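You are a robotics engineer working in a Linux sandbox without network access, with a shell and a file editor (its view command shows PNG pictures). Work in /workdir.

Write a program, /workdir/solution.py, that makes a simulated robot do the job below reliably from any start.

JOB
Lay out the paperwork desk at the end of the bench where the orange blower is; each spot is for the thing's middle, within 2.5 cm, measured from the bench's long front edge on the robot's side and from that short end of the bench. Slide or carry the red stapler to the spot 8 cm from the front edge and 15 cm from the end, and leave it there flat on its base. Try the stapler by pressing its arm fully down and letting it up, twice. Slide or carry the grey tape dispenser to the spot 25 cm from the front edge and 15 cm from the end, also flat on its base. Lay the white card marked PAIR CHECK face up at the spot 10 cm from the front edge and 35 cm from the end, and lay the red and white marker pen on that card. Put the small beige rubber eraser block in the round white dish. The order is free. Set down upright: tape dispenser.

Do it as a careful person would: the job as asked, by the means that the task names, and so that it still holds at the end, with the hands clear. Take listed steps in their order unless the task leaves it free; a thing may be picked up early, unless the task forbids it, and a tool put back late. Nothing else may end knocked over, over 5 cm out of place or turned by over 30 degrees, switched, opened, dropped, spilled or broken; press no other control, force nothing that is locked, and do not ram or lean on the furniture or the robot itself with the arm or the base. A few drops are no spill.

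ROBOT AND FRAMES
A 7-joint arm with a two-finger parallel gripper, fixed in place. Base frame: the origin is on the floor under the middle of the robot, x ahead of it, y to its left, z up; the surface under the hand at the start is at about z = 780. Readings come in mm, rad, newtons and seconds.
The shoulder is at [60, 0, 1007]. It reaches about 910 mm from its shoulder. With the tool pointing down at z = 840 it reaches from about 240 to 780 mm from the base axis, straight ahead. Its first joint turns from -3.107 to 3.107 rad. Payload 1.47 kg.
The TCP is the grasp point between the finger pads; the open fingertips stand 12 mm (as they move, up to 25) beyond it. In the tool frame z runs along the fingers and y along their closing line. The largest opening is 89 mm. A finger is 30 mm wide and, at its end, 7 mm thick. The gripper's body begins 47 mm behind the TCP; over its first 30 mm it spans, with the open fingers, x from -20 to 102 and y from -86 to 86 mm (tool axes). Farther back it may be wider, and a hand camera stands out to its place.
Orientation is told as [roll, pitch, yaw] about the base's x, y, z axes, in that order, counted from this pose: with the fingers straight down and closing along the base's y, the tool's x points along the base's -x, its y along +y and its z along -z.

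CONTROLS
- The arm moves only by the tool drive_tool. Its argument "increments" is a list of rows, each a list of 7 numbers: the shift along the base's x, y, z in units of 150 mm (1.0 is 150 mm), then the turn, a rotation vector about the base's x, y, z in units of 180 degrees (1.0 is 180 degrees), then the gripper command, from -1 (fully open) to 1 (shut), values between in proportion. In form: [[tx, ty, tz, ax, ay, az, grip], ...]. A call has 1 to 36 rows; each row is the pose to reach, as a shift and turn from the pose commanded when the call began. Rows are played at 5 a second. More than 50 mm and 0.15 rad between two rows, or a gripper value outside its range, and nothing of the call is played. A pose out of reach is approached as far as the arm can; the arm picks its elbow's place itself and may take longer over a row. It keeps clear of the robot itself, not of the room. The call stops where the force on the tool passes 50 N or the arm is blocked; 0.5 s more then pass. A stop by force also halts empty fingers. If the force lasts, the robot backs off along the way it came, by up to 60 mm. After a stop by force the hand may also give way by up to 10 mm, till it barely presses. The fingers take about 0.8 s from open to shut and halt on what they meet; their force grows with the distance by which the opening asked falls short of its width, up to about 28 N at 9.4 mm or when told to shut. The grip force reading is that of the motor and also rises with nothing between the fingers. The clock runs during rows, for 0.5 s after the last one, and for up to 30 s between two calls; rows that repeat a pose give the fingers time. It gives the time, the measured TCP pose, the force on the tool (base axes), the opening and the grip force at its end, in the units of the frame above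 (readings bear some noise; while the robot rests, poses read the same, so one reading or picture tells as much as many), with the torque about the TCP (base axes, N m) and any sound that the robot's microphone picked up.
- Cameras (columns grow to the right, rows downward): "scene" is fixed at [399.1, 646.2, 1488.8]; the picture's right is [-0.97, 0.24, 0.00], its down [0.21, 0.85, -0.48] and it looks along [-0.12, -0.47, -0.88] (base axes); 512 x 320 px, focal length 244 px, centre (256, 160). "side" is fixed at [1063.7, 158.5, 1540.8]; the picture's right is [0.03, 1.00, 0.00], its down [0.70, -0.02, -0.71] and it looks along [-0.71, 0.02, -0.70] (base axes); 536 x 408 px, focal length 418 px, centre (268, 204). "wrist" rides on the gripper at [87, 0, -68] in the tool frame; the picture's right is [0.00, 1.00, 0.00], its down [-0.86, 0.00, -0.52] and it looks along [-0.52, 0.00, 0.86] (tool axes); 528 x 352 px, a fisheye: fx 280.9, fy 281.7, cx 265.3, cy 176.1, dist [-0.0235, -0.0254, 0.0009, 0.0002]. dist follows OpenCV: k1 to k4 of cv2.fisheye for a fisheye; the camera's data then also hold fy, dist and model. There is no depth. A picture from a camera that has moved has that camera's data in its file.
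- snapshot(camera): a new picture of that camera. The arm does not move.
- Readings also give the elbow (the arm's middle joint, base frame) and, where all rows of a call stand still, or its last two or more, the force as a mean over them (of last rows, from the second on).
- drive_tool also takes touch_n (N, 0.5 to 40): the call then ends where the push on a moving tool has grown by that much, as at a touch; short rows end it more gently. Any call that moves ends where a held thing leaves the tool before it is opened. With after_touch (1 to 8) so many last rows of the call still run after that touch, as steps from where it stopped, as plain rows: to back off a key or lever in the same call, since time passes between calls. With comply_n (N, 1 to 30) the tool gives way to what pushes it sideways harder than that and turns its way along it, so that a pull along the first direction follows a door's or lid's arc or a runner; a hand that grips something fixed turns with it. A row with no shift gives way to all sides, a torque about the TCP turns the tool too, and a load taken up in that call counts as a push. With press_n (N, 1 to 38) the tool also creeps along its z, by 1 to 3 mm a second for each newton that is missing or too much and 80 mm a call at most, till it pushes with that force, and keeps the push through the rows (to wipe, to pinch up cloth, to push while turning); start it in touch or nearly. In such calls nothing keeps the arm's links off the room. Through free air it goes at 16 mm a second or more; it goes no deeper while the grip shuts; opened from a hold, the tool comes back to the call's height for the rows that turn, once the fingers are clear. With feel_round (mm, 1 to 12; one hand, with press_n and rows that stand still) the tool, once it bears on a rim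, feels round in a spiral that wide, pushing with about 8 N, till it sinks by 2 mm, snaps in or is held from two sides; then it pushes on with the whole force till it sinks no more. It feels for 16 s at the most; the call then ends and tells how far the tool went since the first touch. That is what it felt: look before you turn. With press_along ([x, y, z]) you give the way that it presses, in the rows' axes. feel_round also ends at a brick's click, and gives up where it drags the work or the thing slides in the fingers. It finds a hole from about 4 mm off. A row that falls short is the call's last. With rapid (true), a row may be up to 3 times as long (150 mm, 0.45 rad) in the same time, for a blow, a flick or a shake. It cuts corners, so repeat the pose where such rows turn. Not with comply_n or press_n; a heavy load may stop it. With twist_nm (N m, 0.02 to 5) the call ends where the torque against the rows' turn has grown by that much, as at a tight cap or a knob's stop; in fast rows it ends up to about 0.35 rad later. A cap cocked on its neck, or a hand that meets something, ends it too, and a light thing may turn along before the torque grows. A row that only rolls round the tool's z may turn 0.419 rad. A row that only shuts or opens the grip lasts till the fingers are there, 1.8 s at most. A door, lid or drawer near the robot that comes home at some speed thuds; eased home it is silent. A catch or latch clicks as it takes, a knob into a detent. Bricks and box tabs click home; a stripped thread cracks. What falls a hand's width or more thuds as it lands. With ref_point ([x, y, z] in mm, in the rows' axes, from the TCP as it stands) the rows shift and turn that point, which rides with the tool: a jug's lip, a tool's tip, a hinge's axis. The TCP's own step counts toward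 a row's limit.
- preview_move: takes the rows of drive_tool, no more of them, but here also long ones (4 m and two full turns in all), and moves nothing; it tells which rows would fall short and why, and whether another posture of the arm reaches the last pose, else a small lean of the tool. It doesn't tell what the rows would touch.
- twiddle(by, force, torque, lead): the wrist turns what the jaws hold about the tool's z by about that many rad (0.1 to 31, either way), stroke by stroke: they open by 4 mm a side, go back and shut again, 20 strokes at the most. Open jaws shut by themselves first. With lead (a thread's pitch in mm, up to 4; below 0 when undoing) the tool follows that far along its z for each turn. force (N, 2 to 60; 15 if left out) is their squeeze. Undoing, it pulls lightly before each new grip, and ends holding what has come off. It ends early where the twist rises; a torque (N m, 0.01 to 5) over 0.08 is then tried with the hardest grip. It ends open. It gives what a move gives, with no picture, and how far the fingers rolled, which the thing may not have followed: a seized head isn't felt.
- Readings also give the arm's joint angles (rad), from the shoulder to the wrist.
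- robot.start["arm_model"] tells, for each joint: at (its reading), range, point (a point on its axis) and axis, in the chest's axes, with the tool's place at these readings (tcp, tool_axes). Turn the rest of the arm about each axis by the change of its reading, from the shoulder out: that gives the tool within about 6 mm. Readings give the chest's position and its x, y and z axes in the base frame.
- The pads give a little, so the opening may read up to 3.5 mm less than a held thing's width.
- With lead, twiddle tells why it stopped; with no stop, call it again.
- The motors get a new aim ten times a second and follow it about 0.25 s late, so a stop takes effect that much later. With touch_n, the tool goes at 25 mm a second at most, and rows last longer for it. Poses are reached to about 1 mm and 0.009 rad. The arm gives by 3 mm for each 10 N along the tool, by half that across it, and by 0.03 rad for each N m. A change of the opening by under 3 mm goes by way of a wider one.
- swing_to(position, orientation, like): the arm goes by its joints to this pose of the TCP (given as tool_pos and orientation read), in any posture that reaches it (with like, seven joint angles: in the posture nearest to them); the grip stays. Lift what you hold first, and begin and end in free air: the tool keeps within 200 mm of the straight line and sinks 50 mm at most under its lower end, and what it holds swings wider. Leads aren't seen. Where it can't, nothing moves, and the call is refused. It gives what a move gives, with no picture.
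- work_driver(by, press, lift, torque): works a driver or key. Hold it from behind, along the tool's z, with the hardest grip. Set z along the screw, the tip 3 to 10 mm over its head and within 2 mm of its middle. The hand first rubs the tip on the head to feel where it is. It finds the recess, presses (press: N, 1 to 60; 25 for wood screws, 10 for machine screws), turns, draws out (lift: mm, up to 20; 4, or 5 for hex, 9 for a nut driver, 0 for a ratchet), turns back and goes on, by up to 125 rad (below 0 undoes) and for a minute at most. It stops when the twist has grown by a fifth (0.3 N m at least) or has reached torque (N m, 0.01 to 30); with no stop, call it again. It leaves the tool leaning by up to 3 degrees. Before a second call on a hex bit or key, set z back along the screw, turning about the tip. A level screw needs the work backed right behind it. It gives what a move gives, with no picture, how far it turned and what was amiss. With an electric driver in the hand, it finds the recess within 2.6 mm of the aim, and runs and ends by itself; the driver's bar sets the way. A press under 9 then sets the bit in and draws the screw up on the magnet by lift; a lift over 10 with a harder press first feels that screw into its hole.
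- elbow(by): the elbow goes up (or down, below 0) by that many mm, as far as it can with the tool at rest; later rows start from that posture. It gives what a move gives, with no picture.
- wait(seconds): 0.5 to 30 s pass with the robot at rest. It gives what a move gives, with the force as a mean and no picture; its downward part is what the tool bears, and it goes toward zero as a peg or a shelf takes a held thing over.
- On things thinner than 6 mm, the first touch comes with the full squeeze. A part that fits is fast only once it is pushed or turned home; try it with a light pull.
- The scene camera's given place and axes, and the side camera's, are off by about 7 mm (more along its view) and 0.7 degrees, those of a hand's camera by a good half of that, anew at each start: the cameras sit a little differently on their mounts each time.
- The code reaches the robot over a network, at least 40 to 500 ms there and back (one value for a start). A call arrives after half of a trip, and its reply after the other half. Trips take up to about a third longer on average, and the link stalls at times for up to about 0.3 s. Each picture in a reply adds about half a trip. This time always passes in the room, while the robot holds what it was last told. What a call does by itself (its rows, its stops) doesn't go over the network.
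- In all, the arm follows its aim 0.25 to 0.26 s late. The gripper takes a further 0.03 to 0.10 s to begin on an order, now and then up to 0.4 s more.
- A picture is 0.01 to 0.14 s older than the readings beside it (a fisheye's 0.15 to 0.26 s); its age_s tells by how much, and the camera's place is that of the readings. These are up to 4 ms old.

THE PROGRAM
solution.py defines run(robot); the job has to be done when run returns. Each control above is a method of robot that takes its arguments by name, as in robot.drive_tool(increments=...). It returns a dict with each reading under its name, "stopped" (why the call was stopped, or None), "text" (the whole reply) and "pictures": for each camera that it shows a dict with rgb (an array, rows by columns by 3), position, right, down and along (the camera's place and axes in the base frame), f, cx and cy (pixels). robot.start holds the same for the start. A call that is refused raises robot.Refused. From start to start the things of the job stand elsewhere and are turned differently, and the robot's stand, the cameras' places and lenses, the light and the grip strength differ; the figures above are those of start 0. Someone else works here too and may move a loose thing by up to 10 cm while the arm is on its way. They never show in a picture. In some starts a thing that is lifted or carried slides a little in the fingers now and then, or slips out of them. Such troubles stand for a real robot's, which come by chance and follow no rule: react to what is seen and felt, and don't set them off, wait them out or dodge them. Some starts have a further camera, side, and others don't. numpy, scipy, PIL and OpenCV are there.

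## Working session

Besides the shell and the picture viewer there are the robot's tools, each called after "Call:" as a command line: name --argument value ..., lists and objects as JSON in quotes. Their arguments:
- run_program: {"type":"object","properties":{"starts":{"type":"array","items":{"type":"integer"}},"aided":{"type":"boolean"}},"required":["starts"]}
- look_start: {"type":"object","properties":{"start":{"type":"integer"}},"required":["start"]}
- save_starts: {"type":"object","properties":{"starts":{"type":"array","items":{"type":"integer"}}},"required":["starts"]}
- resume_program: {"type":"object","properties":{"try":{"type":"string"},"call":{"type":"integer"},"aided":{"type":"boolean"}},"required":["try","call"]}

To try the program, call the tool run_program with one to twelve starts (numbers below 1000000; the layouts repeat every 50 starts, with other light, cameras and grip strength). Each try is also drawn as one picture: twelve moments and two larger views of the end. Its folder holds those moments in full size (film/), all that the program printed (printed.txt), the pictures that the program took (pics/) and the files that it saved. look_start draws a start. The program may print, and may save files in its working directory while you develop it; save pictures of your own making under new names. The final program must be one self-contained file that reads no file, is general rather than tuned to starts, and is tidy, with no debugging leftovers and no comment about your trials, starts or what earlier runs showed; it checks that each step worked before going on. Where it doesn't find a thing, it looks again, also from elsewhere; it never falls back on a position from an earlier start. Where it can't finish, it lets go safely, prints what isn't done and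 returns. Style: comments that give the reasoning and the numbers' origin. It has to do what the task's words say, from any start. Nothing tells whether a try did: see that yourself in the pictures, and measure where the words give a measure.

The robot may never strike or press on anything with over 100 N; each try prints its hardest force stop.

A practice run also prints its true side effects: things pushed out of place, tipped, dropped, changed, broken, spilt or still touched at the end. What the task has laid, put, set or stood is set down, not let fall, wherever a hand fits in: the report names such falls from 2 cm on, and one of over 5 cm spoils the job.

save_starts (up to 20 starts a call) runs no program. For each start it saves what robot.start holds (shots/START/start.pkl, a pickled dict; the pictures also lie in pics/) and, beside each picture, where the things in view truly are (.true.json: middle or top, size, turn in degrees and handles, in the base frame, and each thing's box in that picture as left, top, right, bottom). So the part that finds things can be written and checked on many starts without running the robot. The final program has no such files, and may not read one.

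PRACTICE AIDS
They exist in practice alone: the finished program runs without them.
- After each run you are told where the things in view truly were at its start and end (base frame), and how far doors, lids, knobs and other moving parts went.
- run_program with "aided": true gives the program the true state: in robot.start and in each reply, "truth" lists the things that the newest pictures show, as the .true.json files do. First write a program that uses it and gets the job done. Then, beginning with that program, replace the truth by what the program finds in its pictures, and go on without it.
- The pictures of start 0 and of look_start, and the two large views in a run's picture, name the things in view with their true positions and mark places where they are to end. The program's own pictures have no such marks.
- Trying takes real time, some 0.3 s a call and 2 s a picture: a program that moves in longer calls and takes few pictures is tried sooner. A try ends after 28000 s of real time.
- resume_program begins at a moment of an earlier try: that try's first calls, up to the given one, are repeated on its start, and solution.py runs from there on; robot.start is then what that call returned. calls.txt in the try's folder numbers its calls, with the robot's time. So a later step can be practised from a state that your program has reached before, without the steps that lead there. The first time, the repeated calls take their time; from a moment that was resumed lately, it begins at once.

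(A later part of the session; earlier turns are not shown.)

Call:
run_program --starts '[516,519,520,521,522,523,527,528,529]' --aided true

```text
start 516: the program ran to its end; ended at 447 s after 192 calls; force stops 0; side effects: none; picture: runs/037_start516/film.png
truly, at the start (base frame, mm): stapler middle [544.0, -7.0, 796.0], turned -45.0 degrees; bench end top [361.0, 375.0, 780.0], turned -45.0 degrees; stapler arm middle [545.0, -8.0, 821.0], turned to -0.0 degrees (shut 0.0, open 9.0); tape dispenser middle [747.0, -21.0, 816.0], turned -45.0 degrees; check card middle [503.0, 223.0, 781.0], turned -45.0 degrees; marker pen middle [509.0, 317.0, 789.0], turned 138.0 degrees; crepe eraser middle [269.0, 511.0, 788.0], turned -33.0 degrees; dip dish top [427.0, 498.0, 788.0], turned 41.0 degrees; dipping dish middle [427.0, 498.0, 803.0], turned 41.0 degrees; parcel scale tare button middle [590.0, 349.0, 799.0], slid to -0.0 (shut 0.0, open 2.0); blower switch middle [516.0, 601.0, 836.0], turned to -12.0 degrees (shut -12.0, open 12.0); blower head middle [550.0, 691.0, 945.0], turned to -0.0 degrees (shut -30.0, open 25.0); parcel scale middle [612.0, 449.0, 789.0], turned -45.0 degrees; heat dial middle [462.0, 653.0, 840.0], turned to -45.0 degrees (shut -45.0, open 45.0); ankle strap middle [714.0, 273.0, 843.0]; hot-air blower middle [527.0, 668.0, 872.0], turned -45.0 degrees
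truly, at the end (base frame, mm): stapler middle [233.0, 377.0, 796.0], turned -45.0 degrees; bench end top [361.0, 375.0, 780.0], turned -45.0 degrees; stapler arm middle [234.0, 376.0, 821.0], turned to -0.0 degrees (shut 0.0, open 9.0); tape dispenser middle [354.0, 495.0, 816.0], turned -45.0 degrees; check card middle [390.0, 251.0, 781.0], turned -46.0 degrees; marker pen middle [392.0, 250.0, 791.0], turned 134.0 degrees; crepe eraser middle [445.0, 520.0, 796.0], turned -45.0 degrees; dip dish top [448.0, 518.0, 788.0], turned 40.0 degrees; dipping dish middle [448.0, 518.0, 803.0], turned 40.0 degrees; blower switch middle [516.0, 601.0, 836.0], turned to -12.0 degrees (shut -12.0, open 12.0); heat dial middle [462.0, 653.0, 840.0], turned to -45.0 degrees (shut -45.0, open 45.0); blower head middle [550.0, 691.0, 945.0], turned to -0.0 degrees (shut -30.0, open 25.0); hot-air blower middle [527.0, 668.0, 872.0], turned -45.0 degrees; parcel scale middle [612.0, 449.0, 789.0], turned -45.0 degrees; parcel scale tare button middle [590.0, 349.0, 799.0], slid to -0.0 (shut 0.0, open 2.0); short end of the ankle strap middle [665.0, 270.0, 866.0]
truly, parts that move: stapler arm turns from 0 (shut) to 9 (open) degrees: -0 at the start, -0 to 9 on the way, -0 at the end; parcel scale tare button slides from 0 (shut) to 2 (open) mm: -0 at the start, -0 to -0 on the way, -0 at the end; blower switch turns from -12 (shut) to 12 (open) degrees: -12 at the start, -12 to -12 on the way, -12 at the end; blower head turns from -30 (shut) to 25 (open) degrees: -0 at the start, -0 to -0 on the way, -0 at the end; heat dial turns from -45 (shut) to 45 (open) degrees: -45 at the start, -45 to -45 on the way, -45 at the end; silver left shoe ankle chain turns from -70 (shut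) to 70 (open) degrees: 0 at the start, 0 to 0 on the way, 0 at the end; silver right shoe ankle chain turns from -70 (shut) to 70 (open) degrees: 0 at the start, 0 to 0 on the way, 0 at the end; second drawer slides from 0 (shut) to 315 (open) mm: 0 at the start, 0 to 0 on the way, 0 at the end
erase tape stapl <the stapler has slipped> stapl stapl card card pen <the desk is laid out> | STOPs 0
off: [2, 0, 3] pen 2 eraser 4 dish 29
cpu 27 pictures 42

start 519: the program ran to its end; ended at 461 s after 208 calls; force stops 0; side effects: none; picture: runs/037_start519/film.png
truly, at the start (base frame, mm): stapler middle [575.0, -53.0, 796.0], turned -45.0 degrees; bench end top [325.0, 340.0, 780.0], turned -45.0 degrees; stapler arm middle [576.0, -54.0, 821.0], turned to -0.0 degrees (shut 0.0, open 9.0); tape dispenser middle [687.0, 7.0, 816.0], turned -45.0 degrees; check card middle [566.0, 109.0, 781.0], turned -45.0 degrees; marker pen middle [445.0, 304.0, 789.0], turned -45.0 degrees; crepe eraser middle [384.0, 491.0, 788.0], turned -71.0 degrees; dip dish top [298.0, 435.0, 788.0], turned 140.0 degrees; dipping dish middle [298.0, 435.0, 803.0], turned 140.0 degrees; heat dial middle [426.0, 617.0, 840.0], turned to -45.0 degrees (shut -45.0, open 45.0); blower switch middle [480.0, 566.0, 836.0], turned to -12.0 degrees (shut -12.0, open 12.0); blower head middle [514.0, 656.0, 945.0], turned to -0.0 degrees (shut -30.0, open 25.0); hot-air blower middle [491.0, 633.0, 872.0], turned -45.0 degrees; parcel scale tare button middle [554.0, 314.0, 799.0], slid to -0.0 (shut 0.0, open 2.0); parcel scale middle [576.0, 414.0, 789.0], turned -45.0 degrees
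truly, at the end (base frame, mm): stapler middle [198.0, 339.0, 796.0], turned -45.0 degrees; bench end top [325.0, 340.0, 780.0], turned -45.0 degrees; stapler arm middle [199.0, 338.0, 821.0], turned to -0.0 degrees (shut 0.0, open 9.0); tape dispenser middle [327.0, 466.0, 816.0], turned -45.0 degrees; check card middle [349.0, 218.0, 781.0], turned -37.0 degrees; marker pen middle [348.0, 216.0, 791.0], turned -37.0 degrees; crepe eraser middle [268.0, 406.0, 796.0], turned -76.0 degrees; dip dish top [268.0, 406.0, 788.0], turned 139.0 degrees; dipping dish middle [268.0, 406.0, 803.0], turned 139.0 degrees; heat dial middle [426.0, 617.0, 840.0], turned to -45.0 degrees (shut -45.0, open 45.0); blower switch middle [480.0, 566.0, 836.0], turned to -12.0 degrees (shut -12.0, open 12.0); parcel scale tare button middle [554.0, 314.0, 799.0], slid to -0.0 (shut 0.0, open 2.0); parcel scale middle [576.0, 414.0, 789.0], turned -45.0 degrees; blower head middle [514.0, 656.0, 945.0], turned to -0.0 degrees (shut -30.0, open 25.0); hot-air blower middle [491.0, 633.0, 872.0], turned -45.0 degrees; short end of the ankle strap middle [629.0, 235.0, 866.0]
truly, parts that move: stapler arm turns from 0 (shut) to 9 (open) degrees: -0 at the start, -0 to 9 on the way, -0 at the end; heat dial turns from -45 (shut) to 45 (open) degrees: -45 at the start, -45 to -45 on the way, -45 at the end; blower switch turns from -12 (shut) to 12 (open) degrees: -12 at the start, -12 to -12 on the way, -12 at the end; blower head turns from -30 (shut) to 25 (open) degrees: -0 at the start, -0 to -0 on the way, -0 at the end; parcel scale tare button slides from 0 (shut) to 2 (open) mm: -0 at the start, -0 to -0 on the way, -0 at the end; silver left shoe ankle chain turns from -70 (shut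) to 70 (open) degrees: 0 at the start, 0 to 0 on the way, 0 at the end; silver right shoe ankle chain turns from -70 (shut) to 70 (open) degrees: 0 at the start, 0 to 0 on the way, 0 at the end
erase NF[11]dish tape stapl stapl card card card pen <the desk is laid out> | STOPs 0
off: [1, 11, 7] pen 2 eraser 0 dish 42
cpu 29 pictures 47

start 520: the program ran to its end; ended at 550 s after 273 calls; force stops 0; side effects: none; picture: runs/037_start520/film.png
truly, at the start (base frame, mm): stapler middle [473.0, 118.0, 796.0], turned -45.0 degrees; bench end top [396.0, 340.0, 780.0], turned -45.0 degrees; stapler arm middle [474.0, 117.0, 821.0], turned to -0.0 degrees (shut 0.0, open 9.0); tape dispenser middle [725.0, 29.0, 816.0], turned -45.0 degrees; check card middle [594.0, 156.0, 781.0], turned -45.0 degrees; marker pen middle [488.0, 342.0, 789.0], turned -52.0 degrees; crepe eraser middle [476.0, 526.0, 788.0], turned -35.0 degrees; dip dish top [346.0, 475.0, 788.0], turned 7.0 degrees
truly, at the end (base frame, mm): stapler middle [270.0, 341.0, 796.0], turned -45.0 degrees; bench end top [396.0, 340.0, 780.0], turned -45.0 degrees; stapler arm middle [271.0, 340.0, 821.0], turned to -0.0 degrees (shut 0.0, open 9.0); tape dispenser middle [400.0, 458.0, 816.0], turned -75.0 degrees; check card middle [436.0, 208.0, 781.0], turned -46.0 degrees; marker pen middle [436.0, 208.0, 791.0], turned -46.0 degrees; crepe eraser middle [307.0, 487.0, 796.0], turned -31.0 degrees; dip dish top [307.0, 487.0, 788.0], turned 6.0 degrees; dipping dish middle [307.0, 487.0, 803.0], turned 6.0 degrees; heat dial middle [497.0, 618.0, 840.0], turned to -45.0 degrees (shut -45.0, open 45.0); blower switch middle [551.0, 566.0, 836.0], turned to -12.0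 degrees (shut -12.0, open 12.0); blower head middle [585.0, 656.0, 945.0], turned to -0.0 degrees (shut -30.0, open 25.0); hot-air blower middle [562.0, 633.0, 872.0], turned -45.0 degrees; parcel scale tare button middle [625.0, 314.0, 799.0], slid to -0.0 (shut 0.0, open 2.0); parcel scale middle [647.0, 414.0, 789.0], turned -45.0 degrees
truly, parts that move: stapler arm turns from 0 (shut) to 9 (open) degrees: -0 at the start, -0 to 9 on the way, -0 at the end; heat dial turns from -45 (shut) to 45 (open) degrees: -45 at the start, -45 to -45 on the way, -45 at the end; parcel scale tare button slides from 0 (shut) to 2 (open) mm: -0 at the start, -0 to -0 on the way, -0 at the end; silver right shoe ankle chain turns from -70 (shut) to 70 (open) degrees: 0 at the start, 0 to 0 on the way, 0 at the end; silver left shoe ankle chain turns from -70 (shut) to 70 (open) degrees: 0 at the start, 0 to 0 on the way, 0 at the end; blower head turns from -30 (shut) to 25 (open) degrees: -0 at the start, -0 to -0 on the way, -0 at the end; blower switch turns from -12 (shut) to 12 (open) degrees: -12 at the start, -12 to -12 on the way, -12 at the end
erase erase <UNWIND [1.246, -0.761, -0.302, 2.833, 2.403, -0.26, -2.543]> tape <UNWIND [0.911, 1.166, 0.77, 0.426, 2.449, -1.644, -1.412]> <UNWIND [0.901, 1.073, 0.831, 0.63, 2.435, -1.609, -1.258]> tape <UNWIND [0.339, 0.909, 0.768, 0.942, 2.557, -1.47, -1.295]> NF[20]disp <UNWIND [0.457, 1.005, 0.166, 0.457, 2.944, -1.674, -1.731]> <the hand was held up on its way down> <the hand was held up on its way down> <the hand was held up on its way down> <UNWIND [-0.042, 1.244, 1.524, 0.382, 1.576, -1 | STOPs 0
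off: [2, 11, 13] pen 0 eraser 0 dish 41
cpu 44 pictures 65

start 521: the program ran to its end; ended at 606 s after 239 calls; force stops 0; side effects: none; picture: runs/037_start521/film.png
truly, at the start (base frame, mm): stapler middle [566.0, -54.0, 796.0], turned -45.0 degrees; bench end top [325.0, 340.0, 780.0], turned -45.0 degrees; stapler arm middle [567.0, -55.0, 821.0], turned to -0.0 degrees (shut 0.0, open 9.0); tape dispenser middle [609.0, -6.0, 816.0], turned -45.0 degrees; check card middle [600.0, 125.0, 781.0], turned -45.0 degrees; marker pen middle [445.0, 304.0, 789.0], turned -45.0 degrees; crepe eraser middle [391.0, 497.0, 788.0], turned -90.0 degrees; dip dish top [247.0, 524.0, 788.0], turned 39.0 degrees; short end of the ankle strap middle [629.0, 235.0, 866.0]; parcel scale tare button middle [554.0, 314.0, 799.0], slid to -0.0 (shut 0.0, open 2.0); short end of the ankle strap middle [693.0, 173.0, 866.0]; ankle strap middle [678.0, 238.0, 843.0]
truly, at the end (base frame, mm): stapler middle [199.0, 339.0, 796.0], turned -45.0 degrees; bench end top [325.0, 340.0, 780.0], turned -45.0 degrees; stapler arm middle [200.0, 338.0, 821.0], turned to -0.0 degrees (shut 0.0, open 9.0); tape dispenser middle [318.0, 451.0, 816.0], turned 75.0 degrees; check card middle [353.0, 215.0, 781.0], turned -47.0 degrees; marker pen middle [351.0, 216.0, 791.0], turned -47.0 degrees; crepe eraser middle [248.0, 523.0, 796.0], turned -30.0 degrees; dip dish top [247.0, 524.0, 788.0], turned 39.0 degrees; dipping dish middle [247.0, 524.0, 803.0], turned 39.0 degrees; heat dial middle [426.0, 617.0, 840.0], turned to -45.0 degrees (shut -45.0, open 45.0); blower switch middle [480.0, 566.0, 836.0], turned to -12.0 degrees (shut -12.0, open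 12.0); blower head middle [514.0, 656.0, 945.0], turned to -0.0 degrees (shut -30.0, open 25.0); hot-air blower middle [491.0, 633.0, 872.0], turned -45.0 degrees; parcel scale middle [576.0, 414.0, 789.0], turned -45.0 degrees; parcel scale tare button middle [554.0, 314.0, 799.0], slid to -0.0 (shut 0.0, open 2.0)
truly, parts that move: stapler arm turns from 0 (shut) to 9 (open) degrees: -0 at the start, -0 to 9 on the way, -0 at the end; parcel scale tare button slides from 0 (shut) to 2 (open) mm: -0 at the start, -0 to -0 on the way, -0 at the end; heat dial turns from -45 (shut) to 45 (open) degrees: -45 at the start, -45 to -45 on the way, -45 at the end; blower switch turns from -12 (shut) to 12 (open) degrees: -12 at the start, -12 to -12 on the way, -12 at the end; blower head turns from -30 (shut) to 25 (open) degrees: -0 at the start, -0 to -0 on the way, -0 at the end; silver left shoe ankle chain turns from -70 (shut) to 70 (open) degrees: 0 at the start, 0 to 0 on the way, 0 at the end; silver right shoe ankle chain turns from -70 (shut) to 70 (open) degrees: 0 at the start, 0 to 0 on the way, 0 at the end; top drawer slides from 0 (shut) to 315 (open) mm: 0 at the start, 0 to 0 on the way, 0 at the end
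erase NF[9]dish tape stapl stapl card card card card card pen stapl <the desk is laid out> | STOPs 0
off: [2, 9, 2] pen 2 eraser 1 dish 0
cpu 36 pictures 57

start 522: the program ran to its end; ended at 392 s after 171 calls; force stops 0; side effects: none; picture: runs/037_start522/film.png
truly, at the start (base frame, mm): stapler middle [510.0, -44.0, 796.0], turned -45.0 degrees; bench end top [361.0, 304.0, 780.0], turned -45.0 degrees; stapler arm middle [511.0, -45.0, 821.0], turned to -0.0 degrees (shut 0.0, open 9.0); tape dispenser middle [596.0, 18.0, 816.0], turned -45.0 degrees; check card middle [513.0, 152.0, 781.0], turned -45.0 degrees; marker pen middle [433.0, 272.0, 789.0], turned -57.0 degrees; crepe eraser middle [395.0, 494.0, 788.0], turned -164.0 degrees; dip dish top [300.0, 442.0, 788.0], turned -52.0 degrees; short end of the ankle strap middle [664.0, 199.0, 866.0]; parcel scale tare button middle [590.0, 279.0, 799.0], slid to -0.0 (shut 0.0, open 2.0); short end of the ankle strap middle [728.0, 138.0, 866.0]; ankle strap middle [714.0, 202.0, 843.0]; silver left shoe ankle chain middle [733.0, 213.0, 827.0], turned to 0.0 degrees (shut -70.0, open 70.0); left party shoe middle [740.0, 266.0, 834.0], turned -41.0 degrees; silver right shoe ankle chain middle [757.0, 188.0, 827.0], turned to 0.0 degrees (shut -70.0, open 70.0); parcel scale middle [611.0, 379.0, 789.0], turned -45.0 degrees
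truly, at the end (base frame, mm): stapler middle [233.0, 305.0, 796.0], turned -45.0 degrees; bench end top [361.0, 304.0, 780.0], turned -45.0 degrees; stapler arm middle [234.0, 304.0, 821.0], turned to -0.0 degrees (shut 0.0, open 9.0); tape dispenser middle [360.0, 422.0, 816.0], turned 105.0 degrees; check card middle [390.0, 181.0, 781.0], turned -47.0 degrees; marker pen middle [390.0, 179.0, 791.0], turned -47.0 degrees; crepe eraser middle [262.0, 452.0, 796.0], turned 150.0 degrees; dip dish top [265.0, 451.0, 788.0], turned -52.0 degrees; dipping dish middle [265.0, 451.0, 803.0], turned -52.0 degrees; heat dial middle [462.0, 582.0, 840.0], turned to -45.0 degrees (shut -45.0, open 45.0); blower switch middle [516.0, 530.0, 836.0], turned to -12.0 degrees (shut -12.0, open 12.0); blower head middle [550.0, 621.0, 945.0], turned to -0.0 degrees (shut -30.0, open 25.0); hot-air blower middle [527.0, 598.0, 872.0], turned -45.0 degrees; parcel scale tare button middle [590.0, 279.0, 799.0], slid to -0.0 (shut 0.0, open 2.0); parcel scale middle [611.0, 379.0, 789.0], turned -45.0 degrees
truly, parts that move: stapler arm turns from 0 (shut) to 9 (open) degrees: -0 at the start, -0 to 9 on the way, -0 at the end; parcel scale tare button slides from 0 (shut) to 2 (open) mm: -0 at the start, -0 to -0 on the way, -0 at the end; silver left shoe ankle chain turns from -70 (shut) to 70 (open) degrees: 0 at the start, 0 to 0 on the way, 0 at the end; silver right shoe ankle chain turns from -70 (shut) to 70 (open) degrees: 0 at the start, 0 to 0 on the way, 0 at the end; heat dial turns from -45 (shut) to 45 (open) degrees: -45 at the start, -45 to -45 on the way, -45 at the end; blower switch turns from -12 (shut) to 12 (open) degrees: -12 at the start, -12 to -12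 on the way, -12 at the end; blower head turns from -30 (shut) to 25 (open) degrees: -0 at the start, -0 to -0 on the way, -0 at the end
erase tape stapl stapl card card pen <the desk is laid out> | STOPs 0
off: [1, 6, 4] pen 2 eraser 3 dish 36
cpu 27 pictures 39

start 523: the program ran to its end; ended at 445 s after 180 calls; force stops 0; side effects: none; picture: runs/037_start523/film.png
truly, at the start (base frame, mm): stapler middle [428.0, 154.0, 796.0], turned -45.0 degrees; bench end top [290.0, 375.0, 780.0], turned -45.0 degrees; stapler arm middle [429.0, 153.0, 821.0], turned to -0.0 degrees (shut 0.0, open 9.0); tape dispenser middle [643.0, 45.0, 816.0], turned -45.0 degrees; check card middle [517.0, 171.0, 781.0], turned -45.0 degrees; marker pen middle [410.0, 340.0, 789.0], turned -45.0 degrees; crepe eraser middle [339.0, 435.0, 788.0], turned 170.0 degrees; dip dish top [247.0, 550.0, 788.0], turned 165.0 degrees; dipping dish middle [247.0, 550.0, 803.0], turned 165.0 degrees; blower switch middle [445.0, 601.0, 836.0], turned to -12.0 degrees (shut -12.0, open 12.0); heat dial middle [391.0, 653.0, 840.0], turned to -45.0 degrees (shut -45.0, open 45.0); parcel scale tare button middle [519.0, 350.0, 799.0], slid to -0.0 (shut 0.0, open 2.0); parcel scale middle [541.0, 449.0, 789.0], turned -45.0 degrees; blower head middle [479.0, 691.0, 945.0], turned to -0.0 degrees (shut -30.0, open 25.0); short end of the ankle strap middle [594.0, 270.0, 866.0]; hot-air blower middle [456.0, 668.0, 872.0], turned -45.0 degrees
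truly, at the end (base frame, mm): stapler middle [163.0, 375.0, 796.0], turned -45.0 degrees; bench end top [290.0, 375.0, 780.0], turned -45.0 degrees; stapler arm middle [164.0, 374.0, 821.0], turned to -0.0 degrees (shut 0.0, open 9.0); tape dispenser middle [281.0, 497.0, 816.0], turned -5.0 degrees; check card middle [316.0, 252.0, 781.0], turned -49.0 degrees; marker pen middle [315.0, 251.0, 791.0], turned -49.0 degrees; crepe eraser middle [240.0, 582.0, 796.0], turned 165.0 degrees; dip dish top [239.0, 583.0, 788.0], turned 165.0 degrees; dipping dish middle [239.0, 583.0, 803.0], turned 165.0 degrees; heat dial middle [391.0, 653.0, 840.0], turned to -45.0 degrees (shut -45.0, open 45.0); blower switch middle [445.0, 601.0, 836.0], turned to -12.0 degrees (shut -12.0, open 12.0); blower head middle [479.0, 691.0, 945.0], turned to -0.0 degrees (shut -30.0, open 25.0); hot-air blower middle [456.0, 668.0, 872.0], turned -45.0 degrees; parcel scale middle [541.0, 449.0, 789.0], turned -45.0 degrees; parcel scale tare button middle [519.0, 350.0, 799.0], slid to -0.0 (shut 0.0, open 2.0)
truly, parts that move: stapler arm turns from 0 (shut) to 9 (open) degrees: -0 at the start, -0 to 9 on the way, -0 at the end; blower switch turns from -12 (shut) to 12 (open) degrees: -12 at the start, -12 to -12 on the way, -12 at the end; heat dial turns from -45 (shut) to 45 (open) degrees: -45 at the start, -45 to -45 on the way, -45 at the end; parcel scale tare button slides from 0 (shut) to 2 (open) mm: -0 at the start, -0 to -0 on the way, -0 at the end; blower head turns from -30 (shut) to 25 (open) degrees: -0 at the start, -0 to -0 on the way, -0 at the end; silver left shoe ankle chain turns from -70 (shut) to 70 (open) degrees: 0 at the start, 0 to 0 on the way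, 0 at the end; silver right shoe ankle chain turns from -70 (shut) to 70 (open) degrees: 0 at the start, 0 to 0 on the way, 0 at the end
erase tape stapl stapl card card card pen <the desk is laid out> | STOPs 0
off: [0, 3, 5] pen 1 eraser 1 dish 34
cpu 25 pictures 42

start 527: the program ran to its end; ended at 492 s after 216 calls; force stops 0; side effects: none; picture: runs/037_start527/film.png
truly, at the start (base frame, mm): stapler middle [580.0, -86.0, 796.0], turned -45.0 degrees; bench end top [325.0, 340.0, 780.0], turned -45.0 degrees; stapler arm middle [581.0, -87.0, 821.0], turned to -0.0 degrees (shut 0.0, open 9.0); tape dispenser middle [624.0, -23.0, 816.0], turned -45.0 degrees; check card middle [617.0, 97.0, 781.0], turned -45.0 degrees; marker pen middle [445.0, 304.0, 789.0], turned -45.0 degrees; crepe eraser middle [376.0, 252.0, 788.0], turned 177.0 degrees; dip dish top [307.0, 497.0, 788.0], turned 21.0 degrees; dipping dish middle [307.0, 497.0, 803.0], turned 21.0 degrees; blower switch middle [480.0, 566.0, 836.0], turned to -12.0 degrees (shut -12.0, open 12.0); heat dial middle [426.0, 617.0, 840.0], turned to -45.0 degrees (shut -45.0, open 45.0); parcel scale tare button middle [554.0, 314.0, 799.0], slid to -0.0 (shut 0.0, open 2.0); blower head middle [514.0, 656.0, 945.0], turned to -0.0 degrees (shut -30.0, open 25.0); parcel scale middle [576.0, 414.0, 789.0], turned -45.0 degrees; hot-air blower middle [491.0, 633.0, 872.0], turned -45.0 degrees
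truly, at the end (base frame, mm): stapler middle [197.0, 341.0, 796.0], turned -45.0 degrees; bench end top [325.0, 340.0, 780.0], turned -45.0 degrees; stapler arm middle [198.0, 340.0, 821.0], turned to -0.0 degrees (shut 0.0, open 9.0); tape dispenser middle [311.0, 454.0, 816.0], turned -5.0 degrees; check card middle [354.0, 214.0, 781.0], turned -45.0 degrees; marker pen middle [352.0, 213.0, 791.0], turned -46.0 degrees; crepe eraser middle [311.0, 531.0, 796.0], turned -176.0 degrees; dip dish top [311.0, 531.0, 788.0], turned 24.0 degrees; dipping dish middle [311.0, 531.0, 803.0], turned 24.0 degrees; heat dial middle [426.0, 617.0, 840.0], turned to -45.0 degrees (shut -45.0, open 45.0); blower switch middle [480.0, 566.0, 836.0], turned to -12.0 degrees (shut -12.0, open 12.0); blower head middle [514.0, 656.0, 945.0], turned to -0.0 degrees (shut -30.0, open 25.0); hot-air blower middle [491.0, 633.0, 872.0], turned -45.0 degrees; parcel scale middle [576.0, 414.0, 789.0], turned -45.0 degrees; parcel scale tare button middle [554.0, 314.0, 799.0], slid to -0.0 (shut 0.0, open 2.0); short end of the ankle strap middle [629.0, 235.0, 866.0]
truly, parts that move: stapler arm turns from 0 (shut) to 9 (open) degrees: -0 at the start, -0 to 9 on the way, -0 at the end; blower switch turns from -12 (shut) to 12 (open) degrees: -12 at the start, -12 to -12 on the way, -12 at the end; heat dial turns from -45 (shut) to 45 (open) degrees: -45 at the start, -45 to -45 on the way, -45 at the end; parcel scale tare button slides from 0 (shut) to 2 (open) mm: -0 at the start, -0 to -0 on the way, -0 at the end; blower head turns from -30 (shut) to 25 (open) degrees: -0 at the start, -0 to -0 on the way, -0 at the end; silver left shoe ankle chain turns from -70 (shut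) to 70 (open) degrees: 0 at the start, 0 to 0 on the way, 0 at the end; silver right shoe ankle chain turns from -70 (shut) to 70 (open) degrees: 0 at the start, 0 to 0 on the way, 0 at the end; top drawer slides from 0 (shut) to 315 (open) mm: 0 at the start, 0 to 0 on the way, 0 at the end
erase tape stapl stapl dish card card card card pen <the desk is laid out> | STOPs 0
off: [1, 9, 1] pen 2 eraser 0 dish 34
cpu 30 pictures 48

start 528: the program ran to its end; ended at 411 s after 182 calls; force stops 0; side effects: none; picture: runs/037_start528/film.png
truly, at the start (base frame, mm): stapler middle [483.0, 1.0, 796.0], turned -45.0 degrees; bench end top [325.0, 340.0, 780.0], turned -45.0 degrees; stapler arm middle [484.0, 0.0, 821.0], turned to -0.0 degrees (shut 0.0, open 9.0); tape dispenser middle [652.0, 41.0, 816.0], turned -45.0 degrees; check card middle [523.0, 156.0, 781.0], turned -45.0 degrees; marker pen middle [474.0, 293.0, 789.0], turned 125.0 degrees; crepe eraser middle [281.0, 503.0, 788.0], turned 55.0 degrees; dip dish top [325.0, 594.0, 788.0], turned -45.0 degrees; short end of the ankle strap middle [629.0, 235.0, 866.0]; short end of the ankle strap middle [693.0, 173.0, 866.0]
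truly, at the end (base frame, mm): stapler middle [199.0, 341.0, 796.0], turned -46.0 degrees; bench end top [325.0, 340.0, 780.0], turned -45.0 degrees; stapler arm middle [200.0, 340.0, 821.0], turned to -0.0 degrees (shut 0.0, open 9.0); tape dispenser middle [317.0, 461.0, 816.0], turned -45.0 degrees; check card middle [352.0, 215.0, 781.0], turned -46.0 degrees; marker pen middle [352.0, 217.0, 791.0], turned 134.0 degrees; crepe eraser middle [327.0, 595.0, 796.0], turned 45.0 degrees; dip dish top [325.0, 594.0, 788.0], turned -45.0 degrees; dipping dish middle [325.0, 594.0, 803.0], turned -45.0 degrees; heat dial middle [426.0, 617.0, 840.0], turned to -45.0 degrees (shut -45.0, open 45.0); blower switch middle [480.0, 566.0, 836.0], turned to -12.0 degrees (shut -12.0, open 12.0); blower head middle [514.0, 656.0, 945.0], turned to -0.0 degrees (shut -30.0, open 25.0); hot-air blower middle [491.0, 633.0, 872.0], turned -45.0 degrees; parcel scale middle [576.0, 414.0, 789.0], turned -45.0 degrees; parcel scale tare button middle [554.0, 314.0, 799.0], slid to -0.0 (shut 0.0, open 2.0); hot-air blower cord middle [686.0, 633.0, 790.0]
truly, parts that move: stapler arm turns from 0 (shut) to 9 (open) degrees: -0 at the start, -0 to 9 on the way, -0 at the end; heat dial turns from -45 (shut) to 45 (open) degrees: -45 at the start, -45 to -45 on the way, -45 at the end; blower switch turns from -12 (shut) to 12 (open) degrees: -12 at the start, -12 to -12 on the way, -12 at the end; blower head turns from -30 (shut) to 25 (open) degrees: -0 at the start, -0 to -0 on the way, -0 at the end; parcel scale tare button slides from 0 (shut) to 2 (open) mm: -0 at the start, -0 to -0 on the way, -0 at the end; silver left shoe ankle chain turns from -70 (shut) to 70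 (open) degrees: 0 at the start, 0 to 0 on the way, 0 at the end; silver right shoe ankle chain turns from -70 (shut) to 70 (open) degrees: 0 at the start, 0 to 0 on the way, 0 at the end; top drawer slides from 0 (shut) to 315 (open) mm: 0 at the start, 0 to 0 on the way, 0 at the end
erase NF[9]dish tape stapl stapl card card card pen <the desk is laid out> | STOPs 0
off: [2, 1, 3] pen 2 eraser 2 dish 0
cpu 27 pictures 41

start 529: the program ran to its end; ended at 543 s after 261 calls; force stops 0; side effects: none; picture: runs/037_start529/film.png
truly, at the start (base frame, mm): stapler middle [659.0, 2.0, 796.0], turned -45.0 degrees; bench end top [360.0, 375.0, 780.0], turned -45.0 degrees; stapler arm middle [660.0, 1.0, 821.0], turned to -0.0 degrees (shut 0.0, open 9.0); tape dispenser middle [690.0, 57.0, 816.0], turned -45.0 degrees; check card middle [516.0, 208.0, 781.0], turned -45.0 degrees; marker pen middle [450.0, 346.0, 789.0], turned 135.0 degrees; crepe eraser middle [405.0, 540.0, 788.0], turned -167.0 degrees; dip dish top [285.0, 571.0, 788.0], turned -179.0 degrees; dipping dish middle [285.0, 571.0, 803.0], turned -179.0 degrees; parcel scale tare button middle [590.0, 350.0, 799.0], slid to -0.0 (shut 0.0, open 2.0); blower switch middle [516.0, 601.0, 836.0], turned to -12.0 degrees (shut -12.0, open 12.0); heat dial middle [461.0, 653.0, 840.0], turned to -45.0 degrees (shut -45.0, open 45.0); parcel scale middle [611.0, 449.0, 789.0], turned -45.0 degrees
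truly, at the end (base frame, mm): stapler middle [234.0, 376.0, 796.0], turned -45.0 degrees; bench end top [360.0, 375.0, 780.0], turned -45.0 degrees; stapler arm middle [235.0, 375.0, 821.0], turned to -0.0 degrees (shut 0.0, open 9.0); tape dispenser middle [352.0, 493.0, 816.0], turned 75.0 degrees; check card middle [387.0, 252.0, 781.0], turned -47.0 degrees; marker pen middle [387.0, 252.0, 791.0], turned 133.0 degrees; crepe eraser middle [289.0, 571.0, 796.0], turned 165.0 degrees; dip dish top [286.0, 571.0, 788.0], turned -179.0 degrees; dipping dish middle [286.0, 571.0, 803.0], turned -179.0 degrees; heat dial middle [461.0, 653.0, 840.0], turned to -45.0 degrees (shut -45.0, open 45.0); blower switch middle [516.0, 601.0, 836.0], turned to -12.0 degrees (shut -12.0, open 12.0); blower head middle [550.0, 691.0, 945.0], turned to -0.0 degrees (shut -30.0, open 25.0); hot-air blower middle [527.0, 668.0, 872.0], turned -45.0 degrees; parcel scale middle [611.0, 449.0, 789.0], turned -45.0 degrees; parcel scale tare button middle [590.0, 350.0, 799.0], slid to -0.0 (shut 0.0, open 2.0)
truly, parts that move: stapler arm turns from 0 (shut) to 9 (open) degrees: -0 at the start, -0 to 9 on the way, -0 at the end; parcel scale tare button slides from 0 (shut) to 2 (open) mm: -0 at the start, -0 to -0 on the way, -0 at the end; blower switch turns from -12 (shut) to 12 (open) degrees: -12 at the start, -12 to -12 on the way, -12 at the end; heat dial turns from -45 (shut) to 45 (open) degrees: -45 at the start, -45 to -45 on the way, -45 at the end; silver left shoe ankle chain turns from -70 (shut) to 70 (open) degrees: 0 at the start, 0 to 0 on the way, 0 at the end; silver right shoe ankle chain turns from -70 (shut) to 70 (open) degrees: 0 at the start, 0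 to 0 on the way, 0 at the end; blower head turns from -30 (shut) to 25 (open) degrees: -0 at the start, -0 to -0 on the way, -0 at the end; top drawer slides from 0 (shut) to 315 (open) mm: 0 at the start, 0 to 0 on the way, 0 at the end
erase tape stapl <the stapler has slipped> stapl <the stapler has slipped> stapl stapl stapl card card card pen stapl <the desk is laid out> | STOPs 0
off: [2, 2, 4] pen 0 eraser 3 dish 1
cpu 38 pictures 57
```

```bash
cd /workdir; sed -n '/stand the tape/,/stand the stapler/p' runs/037_start520/dbg.txt | sed -e 's/F\[[^]]*\]//' -e "s/{'touch_n'[^}]*}//" | cut -c1-125 | head -105
```

```text
about to stand the tape dispenser on its spot
   arrange ([162, 256], -75, 'dish', [75, 210], 'home', [110, 230], 'gap', 9)
UNWIND [0.911, 1.166, 0.77, 0.426, 2.449, -1.644, -1.412]
      #58 t137 drive r3 uv[110, 229] h153.1 rpy[-1, 0, 150] w88.9  j3 0.8   
      #59 t138 drive r6 uv[109, 227] h158.4 rpy[-1, 0, 150] w88.9  j3 0.8   
      #60 t139 drive r4 uv[109, 227] h158.5 rpy[-1, 0, 150] w88.9  j3 0.8   
    fit[14] dish [111, 230] yaw0 s0.96 err [ 0.4 -0.3] 0 z23
      #62 t141 drive r3 uv[110, 227] h158.4 rpy[-1, 0, 150] w30.3  j3 0.8   
      #63 t142 drive r4 uv[111, 227] h159.6 rpy[-1, 0, 150] w30.3  j3 0.8   
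      #64 t146 drive r17 uv[110, 229] h84.8 rpy[0, 0, 150] w30.3  j3 0.8   
    fit[15] dish [111, 230] yaw0 s0.82 err [ 0.3 -0.6] 0 z23
   approach ('dish', 'x=0 tips=29 width=52 opening=30 cost=0 turn=-210 tilt=0 y=0 firm=1', 'clear', 65.0)
      #66 t150 drive r13 uv[111, 231] h52.7 rpy[0, 0, 150] w30.3  j3 0.8   
      #67 t151 drive r3 uv[111, 231] h52.4 rpy[0, 0, 150] w51.8  j3 0.8   
      #68 t155 drive r13 uv[74, 210] h52.5 rpy[-1, 0, 150] w51.8  j3 0.8   
      #69 t156 drive r3 uv[74, 210] h54.0 rpy[-1, 0, 150] w29.9  j3 0.8   
      #70 t158 drive r7 uv[74, 209] h159.6 rpy[0, 0, 150] w29.9  j3 0.8   
      #71 t160 drive r3 uv[74, 209] h160.0 rpy[0, 0, 150] w88.8  j3 0.8   
    fit[16] dish [74, 210] yaw0 s0.95 err [-0.3 -0.9] 0 z23
   choose_shove ('marker pen', 0)
UNWIND [0.901, 1.073, 0.831, 0.63, 2.435, -1.609, -1.258]
      #73 t162 drive r6 uv[74, 208] h174.2 rpy[0, 0, 150] w88.8  j3 0.7   
      #74 t165 drive r13 uv[304, 237] h160.3 rpy[0, 0, 128] w88.8  j3 0.7   
    fit[17] marker pen [304, 237] yaw-52 s0.85 err [0.7 0.8] -0 z9
      #76 t168 drive r3 uv[304, 237] h160.3 rpy[0, 0, 128] w34.6  j3 0.7   
      #77 t170 drive r4 uv[303, 237] h161.3 rpy[0, 0, 128] w34.6  j3 0.7   
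      #78 t175 drive r23 uv[305, 239] h59.8 rpy[0, 0, 127] w34.6  j3 0.7   
      #79 t176 drive r3 uv[305, 238] h59.6 rpy[0, 0, 128] w34.6  j3 0.7   
    fit[18] marker pen [305, 237] yaw-52 s0.76 err [0.6 0.5] 0 z9
   approach ('marker pen', 'x=0 tips=2 width=16 opening=34 cost=0 turn=-540 tilt=0 y=0 firm=1', 'clear', 19.5)
      #81 t180 drive r13 uv[305, 238] h29.4 rpy[0, 0, 128] w34.6  j3 0.7   
      #82 t181 drive r3 uv[305, 238] h29.6 rpy[0, 0, 128] w16.7  j3 0.7   
   free_place ('marker pen', [320, 212])
      #83 t183 drive r3 uv[305, 238] h41.4 rpy[0, 0, 128] w16.7  j3 0.7   
      #84 t185 drive r7 uv[320, 211] h40.1 rpy[0, 0, 128] w16.7  j3 0.7   
      #85 t186 drive r3 uv[320, 212] h41.4 rpy[0, 0, 128] w16.7  j3 0.7   
      #86 t189 drive r14 uv[321, 213] h29.4 rpy[1, 0, 128] w16.7  j3 0.7  TOUCH 
      #87 t190 drive r3 uv[321, 213] h29.4 rpy[1, 0, 128] w24.4  j3 0.7   
      #88 t193 drive r8 uv[322, 213] h161.2 rpy[0, 0, 128] w24.4  j3 0.8   
      #89 t194 drive r3 uv[322, 213] h161.1 rpy[0, 0, 128] w88.6  j3 0.8   
    fit[19] marker pen [320, 212] yaw-52 s0.84 err [0.7 1.3] -0 z9
about to stand the tape dispenser on its spot
   arrange ([162, 256], -75, 'dish', [74, 210], 'home', [110, 230], 'gap', 9)
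   choose_shove ('tape dispenser', 0)
UNWIND [0.339, 0.909, 0.768, 0.942, 2.557, -1.47, -1.295]
      #91 t198 drive r6 uv[321, 209] h227.0 rpy[-1, 0, 128] w88.6  j3 0.1   
      #92 t200 drive r18 uv[412, 199] h207.5 rpy[0, 3, 129] w88.6  j3 0.2   
    NOT FOUND[20] tape dispenser
UNWIND [0.457, 1.005, 0.166, 0.457, 2.944, -1.674, -1.731]
      #94 t201 drive r5 uv[412, 197] h215.3 rpy[-1, 3, 129] w88.6  j3 0.2   
      #95 t206 drive r27 uv[643, 151] h203.3 rpy[0, 25, -150] w88.6  j3 1.9   
    fit[21] tape dispenser [693, 183] yaw-45 s0.67 err [-0.8  0.2] 0 z36
      #97 t210 drive r19 uv[652, 164] h182.9 rpy[0, 19, 177] w88.6  j3 1.5   
    fit[22] tape dispenser [693, 183] yaw-45 s0.49 err [-0.6  0. ] -0 z36
      #99 t212 drive r3 uv[652, 164] h182.8 rpy[0, 19, 177] w71.8  j3 1.5   
      #100 t212 drive r13 uv[652, 164] h181.8 rpy[0, 19, 176] w71.8  j3 1.5   
      #101 t214 drive r18 uv[652, 164] h177.6 rpy[0, 19, 173] w72.0  j3 1.5   
the hand was held up on its way down
      #102 t215 drive r3 uv[652, 164] h176.7 rpy[0, 19, 173] w88.7  j3 1.5   
    fit[23] tape dispenser [692, 183] yaw-45 s0.50 err [-0.6  0.8] 0 z36
      #104 t217 drive r13 uv[652, 163] h176.7 rpy[0, 19, 172] w88.7  j3 1.5   
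    fit[24] tape dispenser [693, 183] yaw-45 s0.53 err [-0.3  0.4] 0 z36
      #106 t219 drive r3 uv[652, 163] h176.5 rpy[0, 19, 172] w71.9  j3 1.5   
      #107 t220 drive r15 uv[652, 163] h176.5 rpy[0, 19, 172] w71.9  j3 1.5   
      #108 t221 drive r17 uv[651, 162] h174.5 rpy[0, 19, 172] w71.9  j3 1.5   
the hand was held up on its way down
      #109 t222 drive r3 uv[651, 162] h174.5 rpy[0, 19, 172] w88.9  j3 1.5   
    fit[25] tape dispenser [692, 183] yaw-45 s0.58 err [-0.6  0.8] 0 z36
      #111 t224 drive r11 uv[651, 162] h174.4 rpy[0, 19, 170] w88.9  j3 1.5   
    fit[26] tape dispenser [693, 183] yaw-45 s0.63 err [-0.7  0.6] -0 z36
      #113 t226 drive r3 uv[651, 162] h174.2 rpy[0, 19, 170] w71.5  j3 1.5   
      #114 t228 drive r11 uv[651, 162] h173.3 rpy[0, 19, 170] w71.6  j3 1.5   
      #115 t228 drive r17 uv[652, 161] h172.6 rpy[0, 19, 169] w72.2  j3 1.5   
the hand was held up on its way down
      #116 t230 drive r3 uv[652, 161] h172.4 rpy[0, 19, 169] w88.9  j3 1.5   
    fit[27] tape dispenser [693, 183] yaw-45 s0.73 err [-0.7  0.6] 0 z36
UNWIND [-0.042, 1.244, 1.524, 0.382, 1.576, -1.576, -2.623]
      #118 t232 drive r5 uv[651, 161] h175.1 rpy[0, 18, 169] w88.9  j3 1.5   
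      #119 t233 drive r11 uv[650, 160] h174.3 rpy[0, 18, 168] w88.9  j3 1.5   
    fit[28] tape dispenser [692, 183] yaw-45 s0.73 err [-0.9  0.6] -0 z36
      #121 t235 drive r3 uv[650, 160] h174.5 rpy[0, 18, 168] w72.2  j3 1.5   
      #122 t236 drive r11 uv[650, 160] h174.4 rpy[0, 18, 168] w72.2  j3 1.5   
      #123 t237 drive r17 uv[649, 160] h172.1 rpy[0, 18, 167] w72.2  j3 1.5   
the hand was held up on its way down
      #124 t238 drive r3 uv[650, 159] h172.0 rpy[0, 18, 167] w88.7  j3 1.5   
    fit[29] tape dispenser [693, 183] yaw-45 s0.72 err [-0.6  0.5] -0 z36
      #126 t241 drive r11 uv[632, 174] h163.4 rpy[0, 22, 145] w88.7  j3 1.4   
    fit[30] tape dispenser [692, 183] yaw-45 s0.82 err [-0.9  0.5] 0 z36
      #128 t243 drive r3 uv[632, 174] h163.9 rpy[0, 22, 145] w72.0  j3 1.4   
      #129 t245 drive r7 uv[629, 174] h163.5 rpy[0, 23, 143] w71.3  j3 1.4   
      #130 t246 drive r13 uv[634, 175] h143.6 rpy[0, 23, 140] w71.3  j3 1.3   
the hand was held up on its way down
      #131 t248 drive r3 uv[627, 174] h161.7 rpy[0, 23, 140] w71.3  j3 1.3   
      #132 t249 drive r3 uv[627, 174] h161.7 rpy[0, 23, 140] w88.8  j3 1.3   
    fit[31] tape dispenser [692, 183] yaw-45 s0.81 err [-1.4  0.7] 0 z36
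UNWIND [0.054, 1.239, 1.319, 0.473, 1.566, -1.6, -1.967]
      #134 t251 drive r6 uv[627, 174] h161.7 rpy[0, 23, 140] w88.8  j3 1.3   
      #135 t252 drive r6 uv[627, 174] h161.7 rpy[0, 23, 140] w88.8  j3 1.3   
    fit[32] tape dispenser [692, 183] yaw-45 s0.80 err [-1.5  0.7] -0 z36
      #137 t254 drive r3 uv[627, 174] h161.7 rpy[0, 23, 140] w71.7  j3 1.3   
      #138 t255 drive r6 uv[627, 174] h161.7 rpy[0, 23, 140] w71.7  j3 1.3   
      #139 t256 drive r19 uv[626, 174] h160.1 rpy[0, 23, 140] w71.7  j3 1.3   
the hand was held up on its way down
      #140 t258 drive r3 uv[627, 173] h160.1 rpy[0, 23, 140] w88.8  j3 1.3   
    fit[33] tape dispenser [692, 183] yaw-45 s0.81 err [-1.4  0.6] -0 z36
```

```bash
cd /workdir; for s in 521 529; do echo == $s; grep "about\|fit.*stapler\|slipped\|arrange" runs/037_start$s/dbg.txt | cut -c1-90 | tail -32; done
```

```text
== 521
    fit[6] stapler [690, 62] yaw-45 s0.98 err [ 0.5 -0.4] -0 z16
about to put the eraser in the dish
about to stand the tape dispenser on its spot
   arrange ([154, 244], -105, 'dish', [56, 245], 'home', [56, 245], 'gap', 11)
about to stand the stapler on its spot
   arrange ([150, 80], -45, 'dish', [56, 245], 'home', [56, 245], 'gap', 102)
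    fit[14] stapler [690, 62] yaw-45 s1.00 err [-0.  -0.8] 0 z16
    fit[15] stapler [689, 61] yaw-45 s0.99 err [-0.6 -0.5] -0 z16
    fit[16] stapler [151, 79] yaw-45 s0.99 err [-0.4 -0.1] -0 z16
about to press the stapler twice
    fit[17] stapler [152, 79] yaw-46 s1.00 err [ 0.3 -1.3] -1 z16
    fit[18] stapler [194, 43] yaw148 s0.94 err [-11.8   6.7] -163 z16
    fit[19] stapler [208, 45] yaw-50 s1.00 err [-0.2 -1.9] -1 z16
    fit[20] stapler [208, 45] yaw-50 s0.97 err [-0.  -1.5] -1 z16
    fit[21] stapler [208, 44] yaw-51 s0.98 err [-0.6 -2.1] -2 z16
    fit[22] stapler [209, 45] yaw-50 s0.99 err [-0.2 -2.3] -1 z16
about to lay the card on its spot
    fit[23] stapler [208, 46] yaw-50 s1.00 err [ 0.2 -0.9] -1 z16
    fit[24] stapler [208, 47] yaw-50 s1.00 err [ 0.2 -0.8] -1 z16
    fit[25] stapler [182, 61] yaw-50 s1.00 err [ 0.  -0.9] 0 z16
about to lay the card on its spot
about to lay the card on its spot
about to lay the card on its spot
about to lay the card on its spot
about to lay the pen on the card
    fit[44] stapler [182, 61] yaw-50 s1.00 err [ 0.2 -1.2] 0 z16
about to stand the stapler on its spot
   arrange ([150, 80], -45, 'dish', [55, 245], 'home', [56, 245], 'gap', 102)
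    fit[48] stapler [182, 61] yaw-50 s1.00 err [ 0.4 -1. ] 0 z16
    fit[49] stapler [182, 61] yaw-50 s1.00 err [ 0.2 -0.7] 0 z16
    fit[50] stapler [152, 80] yaw-45 s1.00 err [ 0.2 -0.1] 0 z16
    fit[53] stapler [152, 80] yaw-45 s1.00 err [ 0.4 -0.7] 0 z16
== 529
   arrange ([150, 80], -45, 'dish', [50, 255], 'home', [50, 255], 'gap', 113)
    fit[17] stapler [397, 80] yaw-45 s0.99 err [-0.7 -1.2] -0 z16
    fit[18] stapler [397, 80] yaw-45 s1.00 err [-1.1 -1.1] 0 z16
the stapler has slipped
    fit[19] stapler [313, 79] yaw-45 s1.00 err [-0.2 -1.4] -0 z16
about to stand the stapler on its spot
   arrange ([150, 80], -45, 'dish', [50, 255], 'home', [50, 255], 'gap', 113)
    fit[20] stapler [312, 79] yaw-45 s1.00 err [-0.4 -1.3] -0 z16
    fit[21] stapler [312, 79] yaw-45 s1.00 err [-0.8 -1. ] -0 z16
    fit[22] stapler [150, 80] yaw-45 s0.99 err [-0.4 -0.4] 0 z16
about to press the stapler twice
    fit[23] stapler [151, 80] yaw-45 s1.00 err [ 0.7 -1.4] 0 z16
    fit[24] stapler [154, 80] yaw-45 s1.00 err [ 2.2 -3.2] 0 z16
    fit[25] stapler [226, 76] yaw-45 s1.00 err [-1.1 -1.7] -0 z16
about to press the stapler twice
    fit[26] stapler [228, 76] yaw-45 s1.00 err [ 0.  -2.3] -0 z16
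    fit[27] stapler [229, 76] yaw-45 s1.00 err [ 1.  -3.7] -0 z16
    fit[28] stapler [228, 76] yaw-45 s1.00 err [ 0.6 -1.7] -0 z16
about to lay the card on its spot
    fit[29] stapler [227, 76] yaw-45 s0.98 err [-0.3 -0.8] -0 z16
    fit[30] stapler [227, 76] yaw-45 s1.00 err [-0.6 -0.6] -0 z16
    fit[31] stapler [188, 54] yaw-45 s0.97 err [-0.5 -0.6] -0 z16
about to lay the card on its spot
about to lay the card on its spot
about to lay the pen on the card
    fit[44] stapler [189, 55] yaw-45 s1.00 err [ 0.7 -0.8] -0 z16
about to stand the stapler on its spot
   arrange ([150, 80], -45, 'dish', [50, 256], 'home', [50, 255], 'gap', 114)
    fit[48] stapler [188, 56] yaw-45 s1.00 err [0.4 0.6] -0 z16
    fit[49] stapler [187, 56] yaw-45 s1.00 err [0.1 0.8] -0 z16
    fit[50] stapler [151, 81] yaw-45 s1.00 err [-0.1 -0.2] -0 z16
    fit[53] stapler [152, 80] yaw-45 s1.00 err [ 0.4 -1.7] -0 z16
```

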